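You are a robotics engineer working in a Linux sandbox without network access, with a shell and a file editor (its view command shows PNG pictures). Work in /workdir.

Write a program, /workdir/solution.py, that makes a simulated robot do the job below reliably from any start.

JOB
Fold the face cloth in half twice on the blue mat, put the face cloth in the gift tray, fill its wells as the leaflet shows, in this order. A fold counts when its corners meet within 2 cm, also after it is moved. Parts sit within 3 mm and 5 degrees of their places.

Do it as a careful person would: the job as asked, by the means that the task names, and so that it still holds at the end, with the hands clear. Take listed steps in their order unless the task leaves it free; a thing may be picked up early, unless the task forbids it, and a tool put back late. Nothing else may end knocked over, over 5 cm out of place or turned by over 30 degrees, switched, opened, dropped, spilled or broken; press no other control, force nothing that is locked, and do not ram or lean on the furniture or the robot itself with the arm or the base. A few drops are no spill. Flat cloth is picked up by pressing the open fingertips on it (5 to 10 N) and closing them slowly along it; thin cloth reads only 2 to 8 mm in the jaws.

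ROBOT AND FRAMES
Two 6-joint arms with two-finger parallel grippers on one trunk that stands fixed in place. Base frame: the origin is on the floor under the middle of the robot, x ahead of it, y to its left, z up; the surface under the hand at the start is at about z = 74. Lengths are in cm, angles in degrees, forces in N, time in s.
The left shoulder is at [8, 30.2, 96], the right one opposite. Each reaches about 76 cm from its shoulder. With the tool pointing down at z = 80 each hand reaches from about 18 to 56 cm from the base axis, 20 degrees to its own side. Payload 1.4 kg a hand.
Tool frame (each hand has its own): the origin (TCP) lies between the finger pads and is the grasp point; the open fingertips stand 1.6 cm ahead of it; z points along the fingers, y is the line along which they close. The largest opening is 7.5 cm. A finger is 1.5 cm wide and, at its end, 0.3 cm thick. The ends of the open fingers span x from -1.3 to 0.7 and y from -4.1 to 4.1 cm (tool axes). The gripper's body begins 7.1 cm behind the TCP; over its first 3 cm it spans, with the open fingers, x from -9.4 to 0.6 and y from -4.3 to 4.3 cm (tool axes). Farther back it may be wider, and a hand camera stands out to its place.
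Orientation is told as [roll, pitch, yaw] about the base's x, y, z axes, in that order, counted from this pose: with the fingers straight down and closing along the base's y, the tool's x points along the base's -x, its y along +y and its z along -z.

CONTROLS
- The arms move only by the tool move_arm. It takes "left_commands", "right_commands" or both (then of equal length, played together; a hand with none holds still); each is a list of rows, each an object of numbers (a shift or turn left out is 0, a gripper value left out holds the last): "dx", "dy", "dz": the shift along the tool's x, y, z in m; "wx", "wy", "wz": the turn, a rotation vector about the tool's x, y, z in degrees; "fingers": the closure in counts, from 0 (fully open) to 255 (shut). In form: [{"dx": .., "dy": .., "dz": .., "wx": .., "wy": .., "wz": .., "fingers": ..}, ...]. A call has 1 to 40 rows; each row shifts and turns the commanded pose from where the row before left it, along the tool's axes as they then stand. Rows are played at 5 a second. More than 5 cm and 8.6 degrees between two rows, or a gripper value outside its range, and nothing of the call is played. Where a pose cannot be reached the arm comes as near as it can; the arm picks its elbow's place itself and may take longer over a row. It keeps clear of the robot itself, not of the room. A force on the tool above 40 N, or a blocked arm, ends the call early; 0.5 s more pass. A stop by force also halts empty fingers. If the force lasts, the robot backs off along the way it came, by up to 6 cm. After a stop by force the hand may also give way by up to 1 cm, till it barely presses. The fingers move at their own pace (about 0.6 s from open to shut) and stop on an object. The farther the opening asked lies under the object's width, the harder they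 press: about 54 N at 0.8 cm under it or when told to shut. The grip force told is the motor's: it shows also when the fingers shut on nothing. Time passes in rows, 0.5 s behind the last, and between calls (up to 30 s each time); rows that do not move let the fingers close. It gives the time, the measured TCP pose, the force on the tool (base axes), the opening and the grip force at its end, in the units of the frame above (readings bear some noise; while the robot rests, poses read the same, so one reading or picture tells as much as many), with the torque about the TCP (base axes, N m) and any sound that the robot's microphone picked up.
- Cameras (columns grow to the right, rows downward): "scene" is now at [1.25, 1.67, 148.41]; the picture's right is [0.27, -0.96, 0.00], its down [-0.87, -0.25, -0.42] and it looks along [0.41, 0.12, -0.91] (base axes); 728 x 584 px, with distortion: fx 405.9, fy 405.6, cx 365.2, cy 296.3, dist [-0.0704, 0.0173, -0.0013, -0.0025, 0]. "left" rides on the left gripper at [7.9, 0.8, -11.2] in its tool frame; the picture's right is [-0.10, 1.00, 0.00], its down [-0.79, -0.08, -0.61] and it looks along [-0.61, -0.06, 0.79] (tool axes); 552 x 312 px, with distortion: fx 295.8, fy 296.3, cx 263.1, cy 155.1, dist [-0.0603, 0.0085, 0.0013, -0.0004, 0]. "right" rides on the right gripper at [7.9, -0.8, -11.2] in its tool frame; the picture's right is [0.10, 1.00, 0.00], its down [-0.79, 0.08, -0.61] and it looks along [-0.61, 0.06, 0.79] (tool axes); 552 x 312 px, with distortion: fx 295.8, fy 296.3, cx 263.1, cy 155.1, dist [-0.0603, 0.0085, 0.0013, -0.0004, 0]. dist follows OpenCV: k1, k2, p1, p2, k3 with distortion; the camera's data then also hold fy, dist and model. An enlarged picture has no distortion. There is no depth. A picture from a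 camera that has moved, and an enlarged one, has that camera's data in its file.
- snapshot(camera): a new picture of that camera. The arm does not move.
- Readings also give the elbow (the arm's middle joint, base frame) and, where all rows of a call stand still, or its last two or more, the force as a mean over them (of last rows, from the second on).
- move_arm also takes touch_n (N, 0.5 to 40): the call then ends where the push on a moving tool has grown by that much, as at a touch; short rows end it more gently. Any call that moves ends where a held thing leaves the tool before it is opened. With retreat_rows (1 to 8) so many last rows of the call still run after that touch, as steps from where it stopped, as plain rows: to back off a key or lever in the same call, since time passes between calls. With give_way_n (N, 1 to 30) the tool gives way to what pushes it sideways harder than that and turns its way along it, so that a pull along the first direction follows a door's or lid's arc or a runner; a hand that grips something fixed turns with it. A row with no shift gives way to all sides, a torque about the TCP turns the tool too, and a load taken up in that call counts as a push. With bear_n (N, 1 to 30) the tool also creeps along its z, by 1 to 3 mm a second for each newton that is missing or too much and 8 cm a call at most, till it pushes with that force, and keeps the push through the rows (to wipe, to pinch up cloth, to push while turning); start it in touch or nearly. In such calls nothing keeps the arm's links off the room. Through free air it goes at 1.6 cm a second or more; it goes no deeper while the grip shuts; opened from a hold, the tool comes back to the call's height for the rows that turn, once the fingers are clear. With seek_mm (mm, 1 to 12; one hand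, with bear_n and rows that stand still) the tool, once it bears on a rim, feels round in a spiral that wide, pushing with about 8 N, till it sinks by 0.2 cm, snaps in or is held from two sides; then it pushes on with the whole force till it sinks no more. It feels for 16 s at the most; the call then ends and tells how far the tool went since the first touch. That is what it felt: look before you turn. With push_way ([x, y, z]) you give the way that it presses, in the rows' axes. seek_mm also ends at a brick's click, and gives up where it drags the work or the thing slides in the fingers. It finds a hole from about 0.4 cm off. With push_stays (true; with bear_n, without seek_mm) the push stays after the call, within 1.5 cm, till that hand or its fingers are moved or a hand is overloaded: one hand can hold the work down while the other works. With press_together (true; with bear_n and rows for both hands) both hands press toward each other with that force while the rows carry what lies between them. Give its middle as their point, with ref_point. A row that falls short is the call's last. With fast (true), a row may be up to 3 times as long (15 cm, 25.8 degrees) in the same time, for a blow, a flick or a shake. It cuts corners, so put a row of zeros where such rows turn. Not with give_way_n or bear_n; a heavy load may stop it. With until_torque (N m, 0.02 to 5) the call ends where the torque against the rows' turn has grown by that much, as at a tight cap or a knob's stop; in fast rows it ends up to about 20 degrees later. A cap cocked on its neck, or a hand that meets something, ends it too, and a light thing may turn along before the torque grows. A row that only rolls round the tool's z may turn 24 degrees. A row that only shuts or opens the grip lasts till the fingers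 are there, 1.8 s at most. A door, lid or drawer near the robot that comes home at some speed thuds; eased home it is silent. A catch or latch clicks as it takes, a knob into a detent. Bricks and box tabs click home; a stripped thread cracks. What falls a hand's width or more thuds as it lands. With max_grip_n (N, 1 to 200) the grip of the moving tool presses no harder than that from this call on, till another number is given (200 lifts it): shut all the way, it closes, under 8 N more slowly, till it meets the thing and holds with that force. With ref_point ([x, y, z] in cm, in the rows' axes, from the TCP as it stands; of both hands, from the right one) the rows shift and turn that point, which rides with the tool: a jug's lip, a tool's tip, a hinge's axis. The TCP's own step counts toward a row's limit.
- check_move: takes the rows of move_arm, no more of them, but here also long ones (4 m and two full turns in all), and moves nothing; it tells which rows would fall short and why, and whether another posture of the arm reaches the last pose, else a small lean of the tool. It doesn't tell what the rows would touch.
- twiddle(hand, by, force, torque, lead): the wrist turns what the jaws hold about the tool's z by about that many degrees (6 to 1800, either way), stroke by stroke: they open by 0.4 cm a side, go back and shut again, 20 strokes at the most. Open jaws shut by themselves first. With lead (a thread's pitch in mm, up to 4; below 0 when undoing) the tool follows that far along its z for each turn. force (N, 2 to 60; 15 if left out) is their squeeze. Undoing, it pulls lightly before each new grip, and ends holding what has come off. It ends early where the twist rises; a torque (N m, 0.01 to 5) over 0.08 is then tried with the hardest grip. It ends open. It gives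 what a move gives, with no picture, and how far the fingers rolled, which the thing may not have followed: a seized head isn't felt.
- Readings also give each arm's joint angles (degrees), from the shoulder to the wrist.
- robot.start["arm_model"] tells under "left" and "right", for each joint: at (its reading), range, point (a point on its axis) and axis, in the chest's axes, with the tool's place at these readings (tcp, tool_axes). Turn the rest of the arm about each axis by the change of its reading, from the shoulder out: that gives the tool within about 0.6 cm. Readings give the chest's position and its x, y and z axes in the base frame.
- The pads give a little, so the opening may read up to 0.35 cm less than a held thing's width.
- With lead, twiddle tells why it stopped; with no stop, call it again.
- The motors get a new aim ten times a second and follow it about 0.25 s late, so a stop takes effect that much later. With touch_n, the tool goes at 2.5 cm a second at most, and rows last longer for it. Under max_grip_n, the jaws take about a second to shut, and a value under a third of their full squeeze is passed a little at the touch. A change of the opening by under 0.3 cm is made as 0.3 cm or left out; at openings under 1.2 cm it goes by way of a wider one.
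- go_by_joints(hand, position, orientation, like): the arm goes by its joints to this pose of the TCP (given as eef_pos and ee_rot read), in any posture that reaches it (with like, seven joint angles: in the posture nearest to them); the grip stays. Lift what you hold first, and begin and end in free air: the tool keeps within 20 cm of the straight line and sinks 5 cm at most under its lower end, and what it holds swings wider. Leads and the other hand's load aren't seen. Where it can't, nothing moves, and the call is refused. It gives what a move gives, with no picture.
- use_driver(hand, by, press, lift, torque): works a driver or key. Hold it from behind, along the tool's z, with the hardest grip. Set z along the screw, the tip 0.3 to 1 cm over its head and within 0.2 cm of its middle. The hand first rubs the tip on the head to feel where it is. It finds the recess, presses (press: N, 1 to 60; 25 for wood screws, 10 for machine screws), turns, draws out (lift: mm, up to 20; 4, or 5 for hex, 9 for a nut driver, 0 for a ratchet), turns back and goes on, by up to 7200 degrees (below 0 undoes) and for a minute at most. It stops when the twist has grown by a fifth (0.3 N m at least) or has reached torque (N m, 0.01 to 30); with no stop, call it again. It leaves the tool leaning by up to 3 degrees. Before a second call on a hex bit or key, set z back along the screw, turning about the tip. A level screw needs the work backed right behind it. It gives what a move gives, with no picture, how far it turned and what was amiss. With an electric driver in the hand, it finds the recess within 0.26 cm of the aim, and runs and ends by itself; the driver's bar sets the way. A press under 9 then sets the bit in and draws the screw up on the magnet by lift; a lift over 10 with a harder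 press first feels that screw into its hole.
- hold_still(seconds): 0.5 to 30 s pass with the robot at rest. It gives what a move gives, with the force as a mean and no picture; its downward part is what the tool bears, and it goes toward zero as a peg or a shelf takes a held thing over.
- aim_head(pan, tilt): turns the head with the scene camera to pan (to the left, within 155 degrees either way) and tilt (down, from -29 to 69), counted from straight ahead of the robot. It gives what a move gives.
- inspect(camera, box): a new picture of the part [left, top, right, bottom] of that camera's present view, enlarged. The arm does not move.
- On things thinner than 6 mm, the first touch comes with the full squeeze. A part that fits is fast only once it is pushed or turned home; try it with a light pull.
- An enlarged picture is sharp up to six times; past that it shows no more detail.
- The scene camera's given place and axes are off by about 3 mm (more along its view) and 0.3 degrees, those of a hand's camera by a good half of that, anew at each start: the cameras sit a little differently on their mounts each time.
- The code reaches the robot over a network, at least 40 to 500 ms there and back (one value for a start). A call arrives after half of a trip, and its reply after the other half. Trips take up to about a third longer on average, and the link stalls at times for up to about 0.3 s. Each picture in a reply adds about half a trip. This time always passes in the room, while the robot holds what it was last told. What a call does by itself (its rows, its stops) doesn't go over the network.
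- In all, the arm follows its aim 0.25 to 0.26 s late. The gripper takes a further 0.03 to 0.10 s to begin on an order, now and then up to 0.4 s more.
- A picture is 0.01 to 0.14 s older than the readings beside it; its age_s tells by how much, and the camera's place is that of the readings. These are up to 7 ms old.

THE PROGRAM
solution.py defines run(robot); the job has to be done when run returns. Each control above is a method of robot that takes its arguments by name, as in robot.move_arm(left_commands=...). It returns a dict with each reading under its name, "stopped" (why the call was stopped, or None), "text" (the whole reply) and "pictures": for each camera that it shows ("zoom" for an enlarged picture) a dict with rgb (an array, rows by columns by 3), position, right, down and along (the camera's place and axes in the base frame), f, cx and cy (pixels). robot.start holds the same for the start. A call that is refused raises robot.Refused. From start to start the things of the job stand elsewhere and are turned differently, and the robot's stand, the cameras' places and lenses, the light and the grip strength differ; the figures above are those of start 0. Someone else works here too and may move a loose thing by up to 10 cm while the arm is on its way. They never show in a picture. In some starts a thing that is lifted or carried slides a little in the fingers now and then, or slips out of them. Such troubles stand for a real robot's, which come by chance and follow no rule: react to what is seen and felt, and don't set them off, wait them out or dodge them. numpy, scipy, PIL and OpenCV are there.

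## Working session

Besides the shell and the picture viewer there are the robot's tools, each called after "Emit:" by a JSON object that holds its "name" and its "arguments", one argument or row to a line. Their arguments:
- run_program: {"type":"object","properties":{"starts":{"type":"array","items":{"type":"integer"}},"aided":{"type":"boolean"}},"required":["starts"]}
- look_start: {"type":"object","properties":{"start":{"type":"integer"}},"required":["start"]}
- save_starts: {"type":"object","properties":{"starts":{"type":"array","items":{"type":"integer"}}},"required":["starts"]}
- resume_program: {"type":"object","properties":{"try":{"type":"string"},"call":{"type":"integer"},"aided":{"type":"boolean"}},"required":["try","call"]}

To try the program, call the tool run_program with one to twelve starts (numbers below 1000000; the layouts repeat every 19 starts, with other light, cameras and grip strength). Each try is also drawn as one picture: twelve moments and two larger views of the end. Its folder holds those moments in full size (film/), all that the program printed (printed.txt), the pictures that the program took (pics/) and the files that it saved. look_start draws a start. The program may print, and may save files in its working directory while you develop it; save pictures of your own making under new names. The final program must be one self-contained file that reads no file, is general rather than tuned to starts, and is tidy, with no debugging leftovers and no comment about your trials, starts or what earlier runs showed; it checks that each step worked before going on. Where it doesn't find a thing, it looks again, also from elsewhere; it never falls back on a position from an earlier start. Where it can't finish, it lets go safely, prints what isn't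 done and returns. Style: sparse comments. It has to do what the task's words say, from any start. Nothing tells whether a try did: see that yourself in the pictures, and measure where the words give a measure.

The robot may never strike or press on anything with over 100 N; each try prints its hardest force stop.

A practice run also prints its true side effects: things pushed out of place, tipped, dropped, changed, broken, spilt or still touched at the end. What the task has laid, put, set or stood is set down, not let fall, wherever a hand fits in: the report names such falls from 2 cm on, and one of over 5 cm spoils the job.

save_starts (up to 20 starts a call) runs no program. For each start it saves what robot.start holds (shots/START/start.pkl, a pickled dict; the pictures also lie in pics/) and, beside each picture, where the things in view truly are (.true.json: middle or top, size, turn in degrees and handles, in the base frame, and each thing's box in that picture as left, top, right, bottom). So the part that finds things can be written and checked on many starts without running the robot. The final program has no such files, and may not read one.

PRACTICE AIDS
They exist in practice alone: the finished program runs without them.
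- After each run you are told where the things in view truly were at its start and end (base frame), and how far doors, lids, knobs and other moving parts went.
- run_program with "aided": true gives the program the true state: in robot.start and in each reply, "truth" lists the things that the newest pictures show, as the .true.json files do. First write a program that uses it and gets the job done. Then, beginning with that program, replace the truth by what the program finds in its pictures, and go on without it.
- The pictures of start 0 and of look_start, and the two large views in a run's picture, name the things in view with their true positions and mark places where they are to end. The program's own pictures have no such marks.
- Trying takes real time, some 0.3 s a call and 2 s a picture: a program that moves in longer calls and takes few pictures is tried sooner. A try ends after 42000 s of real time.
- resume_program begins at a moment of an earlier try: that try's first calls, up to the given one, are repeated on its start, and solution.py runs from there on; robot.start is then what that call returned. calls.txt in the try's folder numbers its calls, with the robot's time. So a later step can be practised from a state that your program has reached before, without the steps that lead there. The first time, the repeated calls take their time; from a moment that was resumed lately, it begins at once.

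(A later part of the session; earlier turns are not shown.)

```bash
cd /workdir && cat src/j_cloth.py
```

```text
class Hold:
    """A hand at a point of the cloth's edge, or at many. A stage is: run in from that point, height, tip, opening."""

    def __init__(self, hand, flip, lean, edge, inward, floor=MAT_Z):
        self.hand, self.flip, self.lean = hand, flip, lean
        self.edge, self.inward = at(edge, floor), inward

    def moved(self, edge, inward, floor=MAT_Z):
        return Hold(self.hand, self.flip, self.lean, edge, inward, floor)

    def pose(self, stage):
        R = tipped(self.inward + 90 * self.flip, self.lean, self.inward, stage[2])
        p = self.edge + way(self.inward) * stage[0] + UP * stage[1] - R @ FINGERTIP
        return p, np.broadcast_to(R, p.shape + (3,))

    def path(self, stages):
        return [self.pose(stage) for stage in stages]

    def ease(self, room, stages):
        ease = np.full(self.edge.shape[:-1] or 1, 1.8)
        for stage in stages:
            p, R = self.pose(stage)
            left = ease > 0
            if left.any():
                ease[left] = np.minimum(ease[left], room.ease(self.hand, p.reshape(-1, 3)[left], R.reshape(-1, 3, 3)[left], stage[3]))
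        return ease


class Pinch:
    """The inner finger stands on the cloth at this depth, and the outer one slides in from beside the edge."""

    def __init__(self, depth, tip, press=0, least=0.0, held=0.0):
        self.depth, self.tip, self.press, self.least, self.held = depth, tip, press, least, held
        self.height = 0.5 + held / 2
        self.opening = min((depth + 0.9) / way(tip)[0], 7.5)
        self.stages = [self.stage(self.opening), self.stage(0.4, 4)]

    def stage(self, opening, lift=0):
        half = way(self.tip) * opening / 2
        return self.depth - half[0], 0.1 + abs(half[1]) + lift, self.tip, opening


class Folder:
    """Spreads the cloth, folds it twice and puts it in the tray."""
    CORNER, END, STACK, UNPINCH = Pinch(3.2, 0, 7, 0.15), Pinch(4.3, 4, 9, 0.58), Pinch(6.6, 10, 9, 0.5, 1.3), Pinch(6.6, -20)
    INSET, END_FROM_EDGE, STACK_FROM_END = 2.0, (4.3, 4.1), 4.2
    STRIPE, EVEN_GRIP, SPRING_BACK, END_RUN = 11.25, (0.55, 1.2), 1.0, {1: 0.1, -1: -0.3}
    # The second fold draws the outer layer in, so the first lays the inner one a little aside and slack.
    ASIDE, SLACK = 1.2, 0.4
    HANG = [(2, 16.5, 25, 0.4)] + [(-4, 27.9, 25, 0.4)] * 4
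    LAY = [(-3, 25.4, 25, 0.4), (3.5, 21.4, 25, 0.4), (15.5, 9.4, 25, 0.4)]
    BACK = [(12, 9.5, 25, 0.4), (7, 5.8, 25, 0.4), (2.8, 2.6, 25, 0.4)]
    DROP = [(2.4, 1.8, 25, 3.0), (-0.3, 5.2, 17, 3.0), (-1.3, 8.6, 0, 3.0)]
    END_UP = [(7, 4.3, 0, 0.8)]
    END_OVER = [(-13.5, 8.5, -10, 0.8), (-7.1, 6.5, -25, 0.8)]
    END_DOWN = [(-3.9, 4, -25, 0.8), (-4.25, 4, -25, 0.8)]
    END_DROP = [(-3.85, 3, -25, 4.3), (-2.5, 3.5, 0, 4.3), (0.6, 4.1, 20, 4.3), (3.6, 4.6, 20, 4.3), (3.9, 8.5, 10, 4.3)]
    STACK_UP = [(8.5, 4.5, 25, 1.2), (11.3, 9, 25, 1.2), (12, 15.2, 25, 1.2)]
    STACK_DOWN = [(14, 14.7, 25, 1.2), (14, 9.2, 25, 1.2), (11, 6.5, 25, 1.2), (8.6, 4.5, 25, 1.2)]
    STACK_DROP = [(6.8, 2.6, 12, 1.2), UNPINCH.stage(1.2, 2.6), UNPINCH.stage(5.4, 1.9), UNPINCH.stage(5.4, 8)]

    def __init__(self, worker):
        self.worker, self.room = worker, worker.room
        self.ahead, self.side, self.seen = 0.0, 1, None
        self.done, self.tried = 0, []
        self.ways = list(product(worker.hands, (1, -1), (0, 15, 30, -15)))

    def mask(self, view, area, in_tray=False):
        w = self.worker
        hidden = cover(view, [w.board.box()] + [w.tray.box()] * (not in_tray) + [f.solid() for f in w.found.values()], 2)
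        shown = cover(view, [at(area, MAT_Z)]) & cover(view, [at(w.mat_area, MAT_Z)]) & ~(hidden | w.robot_in(view))
        return cloth_mask(view, w.mat, shown, in_tray)

    def outline(self, round_about=None, levels=(CLOTH_TOP,), in_tray=False):
        """The cloth's outline, from an enlarged picture of that area or of where it is found."""
        w = self.worker
        if round_about is None:
            view = w.snap()
            self.seen = self.mask(view, rectangle(((w.back - w.mat_front) / 2, 55), ((w.back + w.mat_front) / 2, 15)))
            round_about = outline_of(view, self.seen)
            if not len(round_about):
                raise Mishap('the cloth is not to be seen')
        low, high = round_about[:, :2].min(0) - 3, round_about[:, :2].max(0) + 3
        low[0] = max(low[0], w.mat_front + 0.3)
        area = rectangle((high - low) / 2, (high + low) / 2)
        view = w.zoom(w.view, at(area, MAT_Z + 1))
        return outline_of(view, self.mask(view, area, in_tray), levels)

    def quad(self, layers, length):
        """The corners of the folded cloth, if it lies square with about that length."""
        quad = quad_of(self.outline(levels=CLOTH_TOP + np.array([0, 0.8 * (layers - 1)])), self.ahead)
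        if quad is None or abs(dist(quad, np.roll(quad, -1, 0)) - [CLOTH_SIDE / 2, length] * 2).max() > 2.6:
            raise Mishap('the folded cloth does not lie square')
        self.ahead = heading(quad[2] - quad[1]) - 90
        return quad

    def unmoved(self):
        """Whether what shows of the cloth's rim is where it was seen."""
        w, view = self.worker, self.worker.snap()
        cloth, mat = cloth_and_mat(view, w.mat)
        clear = w.robot_in(view) == 0
        inside = clear & ndi.binary_erosion(self.seen, iterations=3)
        return (mat > np.maximum(cloth, 0.4))[inside].sum() < 30 + 0.03 * inside.sum()

    def edge_seen(self, hand, ends, out, height):
        """How far out from these two points the hand's camera sees the cloth's edge, or None."""
        view = self.worker.snap(hand)
        shown = self.worker.fingers_in(view, hand) == 0
        cloth = warm_share(view, shown & (cover(view, [np.vstack([ends - 3.2 * out, ends + 4.2 * out])]) > 0))
        return edge_offsets(view, cloth * shown, (1 - cloth) * shown, ends[:, :2], out, MAT_Z + height, 3.2)

    def sighted(self, hold, height):
        """The hold, moved onto the cloth's edge as the hand's own camera sees it."""
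        out = -way(hold.inward)
        offsets = self.edge_seen(hold.hand, hold.edge + np.cross(UP, out) * [[-1.8], [1.8]], out, height)
        if offsets is None:
            return hold
        if abs(offsets.mean()) > 2.2:
            raise Mishap('the edge of the cloth is not where it was')
        return hold.moved(hold.edge + out * offsets.mean(), hold.inward)

    def slide(self, hold, stages, openings, shift=0.0, **options):
        """Moves the hand in step with its fingers, which are quicker by a row."""
        poses = hold.path(stages[1:] + stages[-1:] * 2)
        self.worker.move({hold.hand: [(p + shift, R, opening) for (p, R), opening in zip(poses, np.r_[openings, openings[-1]])]}, **options)

    def pinch(self, hold, pinch):
        w, hand = self.worker, hold.hand
        above, R = hold.pose(pinch.stage(pinch.opening))
        w.go(hand, above + UP * 1.3)
        w.settle([hand])
        push = dict(bear_n=pinch.press, push_way=(R.T @ -UP).tolist())
        w.stay(hand, 7, may_stop=True, **dict(push, bear_n=3.0))
        w.stay(hand, 7, may_stop=True, **push)
        miss, openings = hand.p - above, np.linspace(pinch.opening, 0, 9)
        self.slide(hold, [pinch.stage(a) for a in openings.clip(pinch.held)], openings, miss, may_stop=True, max_grip_n=200, **push)
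        if hand.opening > pinch.held + 1.4 or hand.grip < 5:
            w.jaws([hand], 0)
        caught = hand.opening
        w.go(hand, hand.p + UP * 1.5)
        return caught > pinch.least and hand.opening > 0.15

    def put_back(self, hold, pinch):
        openings, lift = np.linspace(0.8, pinch.opening, 6), 0.5 if hold.hand.opening > 0.15 else 4
        self.worker.move({hold.hand: hold.path([pinch.stage(0.8, lift)])})
        self.slide(hold, [pinch.stage(a, lift) for a in openings], openings, may_stop=True)
        self.worker.move({hold.hand: hold.path([pinch.stage(pinch.opening, 4)])}, step=2)

    def grasp(self, holds, pinch, tries=1, wanted=(0.0, 7.5)):
        """Pinches the cloth, and puts it back if the fingers do not hold the wanted thickness."""
        w = self.worker
        for hold in holds:
            w.jaws([hold.hand], pinch.opening)
            w.travel(hold.hand, *hold.pose(pinch.stage(pinch.opening, 4)))
        if not self.unmoved():
            raise Mishap('the cloth was moved')
        if w.tray_moved():
            raise Mishap('the tray was moved')
        for hold in holds:
            for _ in range(tries):
                hold = self.sighted(hold, pinch.height)
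                if self.pinch(hold, pinch) and wanted[0] < hold.hand.opening < wanted[1]:
                    break
                self.put_back(hold, pinch)
            else:
                raise Mishap('the %s fingers did not catch the cloth well' % hold.hand.name)

    def carry(self, holds, stages, step=1.5):
        self.worker.move({hold.hand: hold.path(stages) for hold in holds}, step=step)
        if any(hold.hand.opening < 0.15 for hold in holds):
            raise Mishap('the cloth slipped from the fingers')

    def hanging(self, hands):
        """A solid round the cloth that hangs from these hands."""
        spread = 5 if len(hands) > 1 else 8
        below = [hand.p + grid((-spread, spread), (-spread, spread), (0, MAT_Z - hand.p[2])) for hand in hands]
        return [np.vstack(below)]

    def let_go(self, holds, stages):
        w, hands = self.worker, [hold.hand for hold in holds]
        self.carry(holds, stages[:1])
        w.jaws(hands, stages[0][3])
        self.carry(holds, stages[1:], 2)
        w.park(*hands)

    def corner_hold(self, hand, flip, lean, corner, yaw, side):
        """A hand on the edge that leaves the corner with that heading; side is 1 at the edge's left end."""
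        return Hold(hand, flip, lean, corner + way(yaw)[..., :2] * self.INSET, yaw - 90 * side)

    def corner_holds(self, ends):
        """For the right and the left hand, the ways to hold its end of an edge."""
        return [[self.corner_hold(hand, hand.side, lean, *end, hand.side) for lean in leans]
                for hand, end, leans in zip(self.worker.hands[::-1], ends, ((20, 30, 10, 38), (10, 20, 0, 30)))]

    def apart(self, *holds):
        """The gap between the two hands as they pinch."""
        one, other = (Room.BALLS[:, :3] @ R.T + p for p, R in (hold.pose(self.CORNER.stage(0.4)) for hold in holds))
        return (dist(one[:, None], other) - Room.BALLS[:, 3:] - Room.BALLS[:, 3]).min()

    def plan_corners(self, pairs):
        """Holds for both hands on one of these pairs of corners, or None."""
        for right, left in pairs:
            ways = self.corner_holds([(right.p, right.ahead), (left.p, left.behind)])
            ways = [[(hold.ease(self.room, self.CORNER.stages)[0], i, hold) for i, hold in enumerate(some)] for some in ways]
            fit, holds = max(((min(one, other, self.apart(a, b) - 1.5, 1.0) - (i + j) / 50, [a, b])
                              for (one, i, a), (other, j, b) in product(*ways)), key=lambda option: option[0])
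            if fit > 0.45:
                return holds

    def gaps(self, rims):
        return np.minimum(self.room.gap(rims, far=5.0), rims[..., 0].min(-1) - self.worker.mat_front + 1)

    def drags(self, outline, held, other, side):
        """Ways to drag one corner till its edge is taut: how well both hands then get at that edge, the hold, and where it ends."""
        goals = held.p + grid(np.arange(-20, 21, 2), np.arange(-20, 21, 2))
        goals = goals[dist(goals, other.p) > (25 if other.flaw < 2.2 else 32)]
        if held.flaw > 3.5 or not len(goals):
            return
        trails = goals + unit(other.p - goals) * np.minimum(dist(goals, other.p), 26.5)[:, None]
        rim, yaws = outline[::8], heading(trails - goals)
        share = (dist(rim, other.p) / (dist(rim, other.p) + dist(rim, held.p)))[:, None]
        swept = rim + share * (goals - held.p)[:, None] + (1 - share) * (trails - other.p)[:, None]
        value = np.minimum(self.gaps(at(swept, MAT_Z)), 3.5) / 2 - dist(goals, held.p) / 15 - held.flaw / 5
        ways = self.corner_holds([(goals, yaws), (trails, yaws + 180)][::-side])
        value += np.min([np.max([hold.ease(self.room, self.CORNER.stages) for hold in some], 0) for some in ways], 0).clip(-3, 1.3)
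        some, yaw = np.argsort(-value)[:25], held.behind if side > 0 else held.ahead
        for how in self.ways:
            hold, there = self.corner_hold(*how, held.p, yaw, side), self.corner_hold(*how, goals[some], yaws[some], side)
            ease = np.minimum(hold.ease(self.room, self.CORNER.stages), there.ease(self.room, self.DROP)).clip(max=1.0)
            total = value[some] + ease + 5 * (ease > 0.3) - abs(hold.lean) / 100 - abs(wrap(yaws[some] - yaw)) / 150
            best = total.argmax()
            if ease[best] > 0:
                yield total[best], hold, hold.moved(there.edge[best], there.inward[best])

    def plan_drag(self, outline, pairs):
        """Where no two corners show on one edge, a corner's edge is drawn out of the heap."""
        edges = [(pair[k], pair[1 - k], 2 * k - 1) for pair in pairs[:1] for k in (0, 1)]
        edges = edges or [(corner, Corner(outline, round((corner.run - side * CLOTH_SIDE) / 0.2)), side)
                          for corner in corners_of(outline)[:3] for side in (1, -1)]
        drags = [drag for edge in edges for drag in self.drags(outline, *edge)]
        if not drags:
            raise Mishap('no corner of the cloth is in reach')
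        return max(drags, key=lambda drag: drag[0])[1:]

    def free_corners(self):
        """Holds on two corners of one edge; the cloth is dragged by one corner until there are such."""
        for _ in range(4):
            outline = self.outline()
            pairs = corner_pairs(outline)
            holds = self.plan_corners(pairs)
            if holds:
                return holds
            hold, there = self.plan_drag(outline, pairs)
            self.grasp([hold], self.CORNER, 2)
            self.carry([there], self.BACK[-1:])
            self.let_go([there], self.DROP)
        raise Mishap('two corners of the cloth could not be got at')

    def edge_hold(self, hand, lean, origin, ahead, slack=0.0):
        """A hand at its end of the edge that has its middle at origin; the more it leans, the lower its corner hangs."""
        place = origin + way(ahead + 90)[..., :2] * hand.side * ((CLOTH_SIDE - slack) / 2 - self.INSET)
        return Hold(hand, -hand.side, lean, place, ahead, MAT_Z + lean / 30)

    def tray_holds(self, hold, middle):
        """The four ways to lay the cloth in the tray; middle is from the held edge to its middle, along and across."""
        tray = self.worker.tray
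        inward = tray.pose[2] + 90 * np.arange(4)
        return hold.moved(tray.world(Tray.COMPARTMENT) - turn(UP, inward) @ at(middle, 0), inward, MAT_Z + Tray.FLOOR)

    def plan_spread(self, holds):
        """Where to lay the cloth out so that all later steps are in reach: its near edge's middle, heading, leans, and the end to fold over."""
        w, room = self.worker, self.room
        x = grid(np.arange(max(27, w.mat_front + 4.5), 39, 1.5), np.arange(-2, 38, 0.75), np.arange(-18, 19, 6))
        rim = along(rectangle((8.5, CLOTH_SIDE / 2), (8.5, 0)), 1.5)[0]
        gaps = self.gaps(at(x[:, None, :2], MAT_Z) + at(rim, 0) @ turn(UP, x[:, 2]).swapaxes(1, 2))
        x, gaps = (a[gaps > min(1.5, gaps.max() - 0.5)] for a in (x, gaps))
        leans, stages = (10, 20, 30), [self.HANG[-1], self.LAY[-1]] + self.DROP
        first = np.array([[self.edge_hold(hold.hand, lean, x[:, :2], x[:, 2]).ease(room, stages) - abs(lean - hold.lean) / 40
                           for lean in leans] for hold in holds])
        keep = np.argsort(-first.max(1).min(0) - np.minimum(gaps, 3.5) / 2)[:300]
        x, gaps, first, scores = x[keep], gaps[keep], first[..., keep], []
        for side in (1, -1):
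            def end(side, run):
                return x[:, :2] + (way(x[:, 2]) * run + way(x[:, 2] + 90) * side * CLOTH_SIDE / 2)[:, :2], x[:, 2] - 90 * side
            second = [self.second_ease(Hold(*how, *end(side, 4.5)), end(-side, 4.5)[0]) for how in self.ways]
            near = x[:, :2] - way(x[:, 2] + 90)[:, :2] * side * (CLOTH_SIDE / 2 - self.STACK_FROM_END)
            third = [self.stack_ease(Hold(*how, near, x[:, 2]), (7.2 + self.SPRING_BACK, side * (7 - self.STACK_FROM_END))).max(0) for how in self.ways]
            ease = np.array([*first.max(1), np.max(second, 0), np.max(third, 0)])
            scores.append(ease.min(0) + 0.1 * ease.sum(0) + np.minimum(gaps, 3.5) / 2 - abs(x[:, 2]) / 60 - x[:, 0] / 60 + 0.15 * side)
        other, best = np.unravel_index(np.argmax(scores), np.shape(scores))
        return x[best, :2], x[best, 2], [leans[e[:, best].argmax()] for e in first], 1 - 2 * other

    def fold_once(self):
        """Hangs the cloth by two corners, lays over half of it down, and brings those corners back onto the other two."""
        w, holds = self.worker, self.free_corners()
        origin, ahead, leans, self.side = self.plan_spread(holds)
        hands = [hold.hand for hold in holds]

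        def edge(slack=0.0):
            return [self.edge_hold(hand, lean, origin, ahead, slack) for hand, lean in zip(hands, leans)]
        self.grasp(holds, self.CORNER, 3)
        self.carry(holds, [self.CORNER.stage(0.4, 6.5)], 2.5)
        w.settle(hands, 0.3, 1)
        self.carry(edge(), self.HANG, 2.5)
        if w.tray_moved(self.hanging(hands)):
            origin, ahead, leans, self.side = self.plan_spread(holds)
            self.carry(edge(), self.HANG[1:], 2.5)
        for again in range(3):
            if again:
                self.carry(edge(), self.LAY[1::-1] + self.HANG[1:], 2.5)
            self.carry(edge(), self.LAY)
            corners = self.laid_corners(origin, ahead)
            if corners is not None:
                break
        else:
            raise Mishap('the cloth did not lie out flat')
        self.ahead, shifts = heading(corners[1] - corners[0]) - 90, np.array([-0.1, 0.7])[::self.side]
        for enough in (0.5, 0.6, np.inf):
            origin = corners.mean(0) + (way(self.ahead) * shifts.mean() - way(self.ahead + 90) * self.side * self.ASIDE)[:2]
            ahead = self.ahead + np.degrees((shifts[0] - shifts[1]) / CLOTH_SIDE)
            self.carry(edge(self.SLACK), self.BACK)
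            w.settle(hands, 0.2, 2)
            leads = self.corner_leads(corners)
            if leads is None or abs(leads).max() < enough:
                break
            self.carry(edge(self.SLACK), self.BACK[1::-1])
            shifts = (shifts - 0.8 * leads).clip(-1.3, 1.3)
        self.let_go(edge(self.SLACK), self.DROP)

    def laid_corners(self, origin, ahead):
        """The right and the left corner that lie on the mat; None unless a straight edge runs between them."""
        outline = self.outline(origin + rectangle((5, 15), (2, 0)) @ turn(UP, ahead)[:2, :2].T)
        found = [corner for corner in corners_of(outline) if corner.flaw < 3]
        ends = [origin + way(ahead + 90 * side)[:2] * CLOTH_SIDE / 2 for side in (-1, 1)]
        corners = np.array([min((corner.p for corner in found), key=lambda p: dist(p, end), default=origin) for end in ends])
        if dist(corners, ends).max() < 6 and abs(dist(*corners) - CLOTH_SIDE) < 1.3:
            run, off = ((outline - corners.mean(0)) @ turn(UP, heading(corners[1] - corners[0]))[:2, :2]).T
            if np.ptp(off[(abs(run) < 12.5) & (off > -4)]) < 0.85:
                return corners

    def corner_leads(self, corners):
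        """How far the two held corners would come to lie ahead of these, told by the stripe on the top layer."""
        w, out = self.worker, way(self.ahead)
        view = w.zoom(w.view, [at(corners, MAT_Z) + out * run for run in (-3, 17)])
        shares = colour_shares(view, w.mat)
        return edge_offsets(view, shares['cream'] + shares['white'], shares['purple'], corners + out[:2] * self.STRIPE, out, MAT_Z + 2)

    def second_ease(self, hold, goal):
        return np.minimum(hold.ease(self.room, self.END.stages),
                          hold.moved(goal, hold.inward).ease(self.room, self.END_OVER + self.END_DROP)).clip(max=1.3) - (hold.lean / 30) ** 2

    def choose(self, edge, inward, score):
        """The best hold at this point of an edge; one that has failed before counts for less."""
        how = max(self.ways, key=lambda how: score(Hold(*how, edge, inward)) - 0.15 * self.tried.count(how))
        self.tried.append(how)
        return Hold(*how, edge, inward)

    def onto_end(self, hold, corner):
        """The hold, moved onto the end that lies at this corner as the hand's own camera sees it."""
        out = way(hold.inward)
        offsets = self.edge_seen(hold.hand, at(corner, MAT_Z) + way(self.ahead) * [[0.5], [11]], out, 1.2)
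        run = (at(corner, MAT_Z) - hold.edge) @ out + (-0.3 if offsets is None else offsets[0])
        bunched = 1.5 * max(0, hold.hand.opening - 0.72)
        return hold.moved(hold.edge + out * (run + self.END_RUN[self.side] + bunched), hold.inward)

    def fold_twice(self):
        """Brings one end over onto the other."""
        w, quad = self.worker, self.quad(2, CLOTH_SIDE)
        near, far = quad[[0, 3]][::-self.side], quad[[1, 2]][::-self.side]
        start, goal = near + unit(far - near) * np.c_[list(self.END_FROM_EDGE)]
        hold = self.choose(start, self.ahead - 90 * self.side, lambda hold: self.second_ease(hold, goal)[0] + 0.1 * hold.flip * self.side)
        self.grasp([hold], self.END, wanted=self.EVEN_GRIP if len(self.tried) < 3 else (0.0, 7.5))
        self.carry([hold], self.END_UP)
        over = hold.moved(goal, hold.inward)
        self.carry([over], self.END_OVER)
        over = self.onto_end(over, near[1])
        self.carry([over], self.END_DOWN)
        w.settle([hold.hand], 0.15, 2)
        self.let_go([over], self.END_DROP)

    def stack_ease(self, hold, middle):
        there = self.tray_holds(hold, middle).ease(self.room, self.STACK_DOWN[:2] + self.STACK_DROP)
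        return np.minimum(hold.ease(self.room, self.STACK.stages + self.STACK_UP[-1:]), there[:, None]) - abs(hold.lean) / 60

    def near_edge(self, quad):
        """Where the folded cloth is held, the heading in from there, and the way from there to its middle."""
        open_end, spine = quad[[0, 3][::self.side]]
        edge, inward = open_end + unit(spine - open_end) * self.STACK_FROM_END, heading(quad[0] - quad[3]) + 90
        return edge, inward, turn(UP, -inward)[:2, :2] @ (quad.mean(0) - edge) + [self.SPRING_BACK, 0]

    def unpinch(self, hold):
        """Lets go while the inner finger pins the layers, so that they do not slide."""
        w, openings = self.worker, np.linspace(1.2, 5.4, 6)
        self.carry([hold], self.STACK_DROP[:2])
        w.settle([hold.hand], 0.2, 1)
        self.carry([hold], [self.UNPINCH.stage(1.2, 1.9)])
        self.slide(hold, [self.UNPINCH.stage(a, 1.9) for a in openings], openings)
        self.carry([hold], self.STACK_DROP[-1:])

    def to_tray(self):
        """Lifts the folded cloth by its near edge and drags it down into the tray."""
        w, (edge, inward, middle) = self.worker, self.near_edge(self.quad(4, CLOTH_SIDE / 2))

        def scores(hold):
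            turns = wrap(self.tray_holds(hold, middle).inward - inward)
            return np.minimum(self.stack_ease(hold, middle)[:, 0], 1.2 - abs(hold.lean) / 60) - abs(turns) / 600
        hold = self.choose(edge, inward, lambda hold: scores(hold).max())
        hand = hold.hand
        self.grasp([hold], self.STACK)
        self.carry([hold], self.STACK_UP)
        w.settle([hand], 0.3, 1)
        for _ in range(4):
            there, best = self.tray_holds(hold, middle), scores(hold).argmax()
            over = hold.moved(there.edge[best], there.inward[best], there.edge[best, 2])
            above = over.pose(self.STACK_DOWN[0])
            w.move({hand: list(zip(*hand.kin.arc(hand.aim, above, 4))) + [above] * 3}, step=2.5)
            if not w.tray_moved(self.hanging([hand])):
                self.carry([over], self.STACK_DOWN[1:])
                if not w.tray_moved(self.hanging([hand])):
                    break
                self.carry([over], self.STACK_UP)
        with suppress(Mishap):
            self.unpinch(over)
        self.back_off()

    def check_in_tray(self):
        w = self.worker
        area = w.tray.world(at(rectangle((9.5, 9.5), Tray.COMPARTMENT[:2]), 0))
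        outline = self.outline(area, CLOTH_TOP + Tray.FLOOR + np.array([0, 2.4]), True)
        if len(outline) < 150 or outside_by(area[:, :2], outline).max() > 1.5:
            raise Mishap('the cloth does not lie in the tray')
        w.cloth_packed = True

    def back_off(self):
        """Lays down what the hands hold of the cloth, and takes them away."""
        w = self.worker
        for hand in w.hands:
            hand.resync()
        holding = [hand for hand in w.hands if hand.width == 0 and hand.opening > 0.15]
        if holding:
            drops = [max(0, hand.p[2] - MAT_Z - 7) for hand in holding]
            w.move({hand: [(hand.p + drop * (way(self.ahead) / 2 - UP), hand.R)] for hand, drop in zip(holding, drops)}, 1.5, may_stop=True)
        away = [hand for hand in w.hands if not w.parked(hand)]
        if away:
            w.jaws(away, 4.0, may_stop=True)
            w.move({hand: [(at(hand.p, max(hand.p[2], MAT_Z + 12)), hand.R)] for hand in away}, 2, may_stop=True)
        for hand in away:
            w.park(hand)

    def step(self):
        self.worker.survey()
        (self.fold_once, self.fold_twice, self.to_tray, self.check_in_tray)[self.done]()
        self.done, self.tried = self.done + 1, []

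    def fold_and_pack(self):
        persist(self.step, self.back_off, lambda: self.done == 4, 11)
```

```bash
cd /workdir && cat src/i_worker.py src/z_run.py && cat tools/t93.py
```

```text
class Worker(Body):
    """The robot at the table: what it has seen there, and its ways between the things."""
    PARKED = {'left': (116, 33, 99, 0, 0, 0), 'right': (-35, 24, 98, 0, 0, 0)}
    GAZES = ((24, 58), (50, 62), (-8, 62))

    def __init__(self, robot):
        super().__init__(robot)
        self.room = Room()
        self.gaze = self.view = self.mat = self.mat_front = self.mat_area = self.back = None
        self.tray = self.board = self.ground = None
        self.goods, self.found, self.packed, self.cloth_packed = make_goods(), {}, [], False
        self.doubts, self.trail = [], 52

    def raised(self, hand, pose, z):
        """That pose, lifted to at least z and drawn in as far as the arm needs for it."""
        polar = hand.kin.polar(*pose)
        if polar[2] >= z:
            return pose
        x = grid(np.arange(0, 12, 1.5), np.arange(0, 31, 10))
        x = x[np.argsort(x[:, 0] + x[:, 1] / 5)]
        polar[2] = z
        p, R = hand.kin.pose(polar - x[:, :1] * [0, 1, 0, 0, 0, 0] - x[:, 1:] * [0, 0, 0, 0, 0, 1])
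        best = np.minimum(hand.margin(p, R), 2.5).argmax()
        return p[best], R[best]

    def route(self, hand, p, R):
        """The way up, and the way round and down to this pose, as low as it can be."""
        hand.resync()
        load, enough, bulges = (None, 1.5, (0,)) if hand.load is None else (hand.load.points, 1.1, (0, 5, -5, 10, -10, 15, -15))
        for z, bulge in product(np.arange(MAT_Z + 3, MAT_Z + 27, 1.5 if load is None else 0.8), bulges):
            start, goal = self.raised(hand, hand.aim, z), self.raised(hand, (p, R), z)
            poses = hand.kin.arc(start, goal, 48, bulge)
            if bulge and hand.margin(*poses)[4:-4].min() < 3:
                continue
            gaps = self.room.clearance(hand, *poses, hand.opening, (), load)
            if gaps.min() > enough or gaps.min() > min(gaps[0], gaps[-1]) - 0.2 and z > MAT_Z + 12:
                break
        else:
            bulge = 0
        count = 1 + int(max(dist(start[0], goal[0]) / 6 + abs(bulge) / 2, np.linalg.norm(to_rotvec(start[1].T @ goal[1])) / 22,
                            abs(hand.kin.polar(*start)[3] - hand.kin.polar(*goal)[3]) / 22))
        onward = list(zip(*hand.kin.arc(start, goal, count, bulge))) + [(p, R)] * int(goal[0][2] > p[2] + 0.01)
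        return [start] * (start is not hand.aim), onward

    def travel(self, hand, p, R):
        up, onward = self.route(hand, p, R)
        if up:
            self.move({hand: up})
            self.settle([hand], 0.4, 1)
        self.move({hand: onward}, step=4.3 if hand.load is None else 3.1)

    def parked(self, hand):
        return dist(hand.p, hand.kin.pose(self.PARKED[hand.name])[0]) < 3

    def park(self, *hands):
        paths = {hand: sum(self.route(hand, *hand.kin.pose(self.PARKED[hand.name])), [])
                 for hand in hands or self.hands if not self.parked(hand)}
        if paths:
            length = max(map(len, paths.values()))
            self.move({hand: path + path[-1:] * (length - len(path)) for hand, path in paths.items()})

    def turn_head(self, gaze):
        if gaze != self.gaze:
            self.robot.aim_head(pan=gaze[0], tilt=gaze[1])
            self.gaze, self.view = gaze, self.snap()

    def find_mat(self):
        self.turn_head(self.GAZES[0])
        self.mat = mat_colour(self.view, cover(self.view, [at(rectangle((18, 35), (42, 20)), MAT_Z)]))
        blue = colour_shares(self.view, self.mat)['mat']
        strip = grid(np.arange(20.5, 40, 0.25), np.arange(-5, 45, 1.0), [MAT_Z]).reshape(-1, 50, 3)
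        rows = sample(blue, self.view.project(strip)).mean(1)
        self.mat_front = strip[np.argmax(rows > 0.6 * rows.max()), 0, 0]
        patches = ndi.label(ndi.binary_opening(blue > 0.5, iterations=2))[0]
        largest = patches == 1 + np.bincount(patches.ravel(), minlength=2)[1:].argmax()
        self.mat_area = outline_round(self.view.on_level(np.argwhere(largest)[::7, ::-1], MAT_Z))

    def spot_wooden(self, kind, known, hiding=()):
        """The tray or the board, where it was known to be or elsewhere in view; None if it is not made out."""
        for thing, enough in [(copy.copy(known), 0.6)] * (known is not None) + [(None, 0.5)]:
            if thing is None:
                view = self.snap()
                thing = search_wooden(view, kind, self.robot_in(view) | cover(view, hiding), known)
            view = self.zoom(self.view, thing.box(), 10)
            hidden = self.robot_in(view) | cover(view, list(hiding) + (self.contents(thing) if kind is Tray else []))
            if fit_wooden(view, thing, (10, 6, 4, 3, 2), hidden) > enough:
                return thing

    def find_wooden(self, kind, known):
        for gaze in self.GAZES:
            self.turn_head(gaze)
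            thing = self.spot_wooden(kind, known)
            if thing:
                break
        self.turn_head(self.GAZES[0])
        if not thing:
            raise Mishap('the %s is not to be seen' % kind.__name__.lower())
        return thing

    def find_tray(self):
        self.note_tray(self.find_wooden(Tray, self.tray))

    def tray_moved(self, hiding=()):
        """Looks, as far as the arms and these solids let it be seen, whether the tray is still in its place."""
        tray = self.spot_wooden(Tray, self.tray, hiding)
        if tray and dist(tray.box(), self.tray.box()).max() > 0.7:
            self.hold_still(2)
            self.note_tray(self.spot_wooden(Tray, tray, hiding) or tray)
            return True
        return False

    def note_tray(self, tray):
        self.tray = tray
        self.room.put('tray', tray.solids())
        self.room.put('cloth', self.cloth_solid(tray))
        for good in self.packed:
            self.place(seated(good, tray))
        self.back = max(59.0, tray.box()[:, 0].max() + 2)
        self.room.put('leaflet', [at(rectangle((15, 45), (self.back + 15 + step / 3, 10)), MAT_Z + step + 6) for step in range(0, 25, 6)])

    def cloth_solid(self, tray):
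        return [tray.world(grid((-14.7, 1.7), (-8.2, 8.2), (0.5, 4.0)))] * self.cloth_packed

    def contents(self, tray):
        return self.cloth_solid(tray) + [seated(good, tray).solid() for good in self.packed]

    def place(self, found):
        self.found[found.good.name] = found
        self.room.put(found.good.name, [found.solid()])

    def lose(self, good, near):
        """Forgets where a good is; the search for it begins near there."""
        self.found.pop(good.name, None)
        self.room.put(good.name, [])
        self.trail = near[1]

    def doubt(self, found):
        self.doubts.append(found)
        self.lose(found.good, found.p)

    def others(self, good):
        return [found.solid() for found in self.found.values() if found.good is not good]

    def sight(self, view, near, hiding=(), floor=0.0):
        return Sight(view, self.mat, near, self.robot_in(view) | cover(view, hiding), floor)

    def follow_goods(self):
        """Fits the loose goods anew where they were, and forgets those that have gone."""
        known = [found for found in self.found.values() if found.good not in self.packed]
        if known:
            points = np.vstack([found.solid() for found in known])
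            sight = self.sight(self.zoom(self.view, points, 12), points.mean(0))
        for before in known:
            found = refit(sight, before, self.ground, (0.3, 0.3, 3, 3, 3), (0.2, 0.15, 0.1, 0.08, 0.08))
            self.place(found)
            if found.score < max(0.7, 0.8 * before.score):
                self.lose(found.good, found.p)

    def search(self, goods, area, hiding=()):
        """The likeliest poses of these goods in that part of the table."""
        view = self.zoom(self.view, [at(area, MAT_Z), at(area, MAT_Z + 6)])
        sight = self.sight(view, at(area.mean(0), MAT_Z), self.others(None) + list(hiding))
        return [found for found in (seek_good(sight, good, self.ground, area) for good in goods) if found]

    def seek_goods(self):
        """Searches the mat, part by part, and then the tray for the goods whose places are not known."""
        def lost():
            return [good for good in self.goods if good.name not in self.found]
        strips = [(self.trail, 0.0)] + [(y, 0.1) for y in (52, 14, -22) if abs(y - self.trail) > 8]
        parts = [(rectangle((23, 26), (37, y)), [self.tray.box()], odds) for y, odds in strips] + [(self.tray.box()[:4, :2], [], 0.2)]
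        options = []
        for gaze, (area, hiding, odds) in product(self.GAZES, parts):
            if not lost():
                break
            self.turn_head(gaze)
            for found in self.search(lost(), area, hiding):
                doubts = sum(doubt.good is found.good and dist(doubt.p, found.p) < 2.5 for doubt in self.doubts)
                options.append((found.score - odds - 0.12 * doubts, found))
            enough = 1.03 if hiding else 0.8 if gaze != self.GAZES[-1] else 0.62
            for worth, found in sorted(options, key=lambda option: -option[0]):
                if worth > enough and found.good in lost():
                    self.place(found)
        self.turn_head(self.GAZES[0])

    def close_look(self, found):
        """The good's pose from an enlarged picture, whichever way up it lies."""
        sight, good = self.sight(self.zoom(self.view, found.solid(), 12), found.p), found.good
        other = seek_good(sight, good, self.ground, circle(4, found.p[:2]))
        fits = [refit(sight, one, self.ground, (0.2, 0.2, 3, 6, 6), FINE) for one in (found, other) if one]
        self.place(fits[-1] if fits[-1].score > fits[0].score + 0.04 else fits[0])
        return self.found[good.name]

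    def survey(self):
        self.find_tray()
        self.board = self.find_wooden(Board, self.board)
        self.room.put('board', [self.board.box()])
        self.ground = Ground(self.board, self.tray, self.cloth_packed)
        self.follow_goods()
        self.seek_goods()

    def fingers_in(self, view, hand):
        return cover(view, [solid @ hand.R.T + hand.p for solid in finger_solids(hand.opening)], 4)

    def robot_in(self, view):
        """A mask of the arms and their stand in a picture of the scene camera."""
        cube, solids = grid((-1, 1), (-1, 1), (-1, 1)), [STAND]
        for hand in self.hands:
            joints = hand.kin.chain(hand.p, hand.R)[1][1:5]
            solids += [np.vstack([a + 4.5 * cube, b + 4.5 * cube]) for a, b in zip(joints, joints[1:])]
            parts = finger_solids(hand.opening) + [CAMERA + 2 * cube, hand.kin.wrist + UP * 3 + 4.5 * cube]
            parts += [] if hand.load is None else [hand.load.points]
            solids += [part @ hand.R.T + hand.p for part in parts]
        return cover(view, solids, 2)

    def view_tray(self, hand):
        """Looks at the tray with the wrist turned three ways, and more if a look fails."""
        x = grid(np.arange(-180, 180, 15), np.arange(-10, 41, 10), (-20, 0, 20), (22, 26, 30, 34), (2, 8))
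        R = grip_axes(*x[:, :3].T)
        gaze = R @ unit([-0.55, 0, 0.84])
        p = self.tray.world(x[:, 4:] * [1, 0, 0]) - gaze * x[:, 3:4] - R @ CAMERA
        fit = np.nonzero((p[:, 2] > MAT_Z + 9) & (self.room.ease(hand, p, R, 7.5) > 1.9))[0]
        roll = hand.kin.chain(p[fit], R[fit])[0][:, 5]
        cost = x[fit, 3] / 8 + 3 * gaze[fit, 2] + abs(x[fit, 2]) / 60 - x[fit, 4] / 12
        for tried, wanted in enumerate((-70, 0, 70, 35, -35)):
            if len(hand.looks) >= 3 or tried - len(hand.looks) > 1 or not len(fit):
                break
            best = fit[np.argmin(cost + abs(roll - wanted) / 20)]
            self.travel(hand, p[best], R[best])
            view = self.snap(hand)
            placed = place_camera(view, self.tray, self.fingers_in(view, hand), (6.0, 2.0) if len(hand.looks) < 2 else (2.0, 0.7))
            if placed:
                hand.learn(view.shifted(placed[0]), placed[1])
        self.park(hand)

    def calibrate(self, hand):
        """Learns an arm's errors; looks taken while the tray was moved are thrown away."""
        for _ in range(3):
            before = self.tray.box()
            self.view_tray(hand)
            self.find_tray()
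            if dist(before, self.tray.box()).max() < 0.4 and len(hand.looks) > 1:
                return
            hand.forget()
        raise Mishap('the %s camera does not make out the tray' % hand.name)

    def get_ready(self):
        self.park()
        self.find_mat()
        self.survey()
        for hand in self.hands:
            self.calibrate(hand)


def run(robot):
    worker = Worker(robot)
    folder, packer = Folder(worker), Packer(worker)
    try:
        worker.get_ready()
        folder.fold_and_pack()
        packer.fill_wells()
        print('The cloth is folded and in the tray, and the wells are filled.')
    except (Mishap, robot.Refused) as mishap:
        left = ['first fold', 'second fold'][folder.done:] + ['cloth into the tray'] * (not worker.cloth_packed)
        left += ['%s into its well' % good.name for good in worker.goods if good not in worker.packed]
        print('Stopped, as %s. Not done: %s.' % (mishap, ', '.join(left)))
        for tidy in (packer.put_away, packer.back_off):
            with suppress(Mishap, robot.Refused):
                tidy()
"""variants of the in-hand fit"""
import sys;sys.path.insert(0,'/workdir/tools')
from t92 import *
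from multiprocessing import Pool
D=[d for d in pickle.load(open('/workdir/data/held.pkl','rb')) if d['file'][:4]>='r026']
def base(d,soft=0.035,spread=(0.2,0.08,0.4,0.2,0.4,0.3),start=0):
    view=asview(d['view']);held=Found(G[d['name']],*d['before'])
    ray=unit(held.p-view.pos);ac=d['R'][:,1];A=np.c_[np.cross(ac,ray),ac,ray]
    held.p=held.p+ray*(ray@(d['true']-held.p)+start)
    s=Sight(view,d['mat'],held.p,fingers(view,d['p'],d['R'],d['o']))
    light=cv2.GaussianBlur(np.log(s.view.rgb.astype(np.float32)+25),(0,0),0.9);gy,gx=np.gradient(light,axis=(0,1))
    power=(gx*gx+gy*gy).sum(-1)+soft**2
    s.maps['slant']=np.dstack([(gx*gx-gy*gy).sum(-1)/power,2*(gx*gy).sum(-1)/power])
    seen=free_fit(s,held,A,np.array(spread),FINE)
    return seen,s,A
def job(a):
    d,k=a;seen,s,A=base(d,**k);return 10*(seen.p-d['true'])@A
def report(E,DD=None):
    DD=DD or D
    for n in G:
        e=np.array([x for x,d in zip(E,DD) if d['name']==n]);m=np.median(e,0)
        print('  %-7s n%d med %s mad %s worst %s >4: %d'%(n,len(e),m.round(1),(1.48*np.median(abs(e-m),0)).round(1),np.sort(e[:,2])[[0,1,-2,-1]].round(),(abs(e[:,2]-m[2])>4).sum()))
if __name__=='__main__':
    cv2.setNumThreads(1)
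    with Pool(2) as P:
        for k in eval(sys.argv[1]):
            print(k);report(P.map(job,[(d,k) for d in D]))
```

```bash
cd /workdir; cat tools/t76.py
```

```text
"""corner offsets (a, b) relative to corner 1 on the mat after fold 2 and in the tray after letting go; tuning"""
import sys,re,pickle,glob,numpy as np
np.set_printoptions(precision=2,suppress=True,linewidth=200)
def load(r):
    L=open(r+'/log.txt').read().split('\n')
    st={}
    with open(r+'/state.pkl','rb') as f:
        while True:
            try: st.update(pickle.load(f))
            except EOFError: break
    _,ahead,side=list(st.values())[0]
    C=lambda l:np.array(eval(re.search(r'\[\[.*\]\]',l)[0]))
    i=[k for k,l in enumerate(L) if '== fold_twice' in l][0];j=[k for k,l in enumerate(L) if '== to_tray' in l][0]
    a=np.radians(ahead);M=np.array([[np.cos(a),np.sin(a)],[side*np.sin(a),-side*np.cos(a)]])
    c0=C([l for l in L if '== fold_once' in l][0]);u=c0[:,:2]@M.T;order=np.lexsort((c0[:,2],u[:,1]<u[:,1].mean()));order=order[[0,1,3,2]]
    one=c0[order][:,:2]@M.T
    mat=C(L[i])[order][:,:2]@M.T
    rows=[l for l in L[i:j] if re.search(r' \d+r .*\[\[',l)]
    k=[n for n,l in enumerate(rows) if re.search(r' [78]r .* o[4567]\.\d\d',l) and 'bear_n' not in l][-1]
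    # heading of the lay-down from the hand's motion
    P=lambda l:np.array(re.search(r'[lr]\[([-\d. ]+)\] e',l)[1].split(),float)
    m=[l for l in L[i:j+1] if '## laid' in l]
    if m:
        d={int(a):(float(b),float(c)) for a,b,c in re.findall(r'(\d)\((\S+) (\S+) \S+\)',m[0])}
        tray=np.array([d[o] for o in order])*[1,-side]
    else:
        v=P(rows[k-5])[:2]-P(rows[k-1])[:2];an=np.arctan2(v[1],v[0])
        tray=C(rows[k+1])[order][:,:2]@np.array([[np.cos(an),np.sin(an)],[side*np.sin(an),-side*np.cos(an)]]).T
    return np.r_[one[1]-one[0],one[2]-one[3]],mat-mat[0],tray-tray[0]
def mx(c): return np.linalg.norm(c[...,:,None,:]-c[...,None,:,:],axis=-1).max((-1,-2))
if __name__=='__main__':
    D={}
    for r in sorted(sum((glob.glob('/workdir/data/r%s_*'%n) for n in sys.argv[1:]),[])):
        try: D[r[-7:]]=load(r)
        except Exception as e: print(r,repr(e));continue
        o,m,t=D[r[-7:]];print(r[-7:],'one',o,'mat',m[1:].ravel().round(1),'%.1f'%mx(m),'d',(t-m)[1:].ravel().round(1),'%.1f'%mx(t))
    last=[k for k in D if k[:3]==sys.argv[-1]]
    mats=np.array([D[k][1] for k in last]);ds=np.array([v[2]-v[1] for v in D.values()])
    print('mat',mats.mean(0)[1:].ravel(),mats.std(0)[1:].ravel());print('d',ds.mean(0)[1:].ravel(),ds.std(0)[1:].ravel())
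    def sh(s): return np.array([[0,0],[s[0],s[2]],[s[1]+s[3],s[4]-s[2]],[s[3],s[4]]])
    rng=np.random.default_rng(0);noise=rng.normal(0,0.12,(len(mats),len(ds),4,2))
    def cost(s):
        m=mats[:,None]+sh(s)+noise;v=np.maximum(mx(m),mx(m+ds[None]))
        return (1/(1+np.exp(-(v-1.9)/0.12))).mean(),(v>2).mean(),np.median(v)
    from scipy.optimize import minimize
    print('now',cost(np.zeros(5)));r=minimize(lambda s:cost(s)[0],np.zeros(5),method='Powell');print('static lead, moving lead, aside, end shift, end run',r.x,cost(r.x))
```

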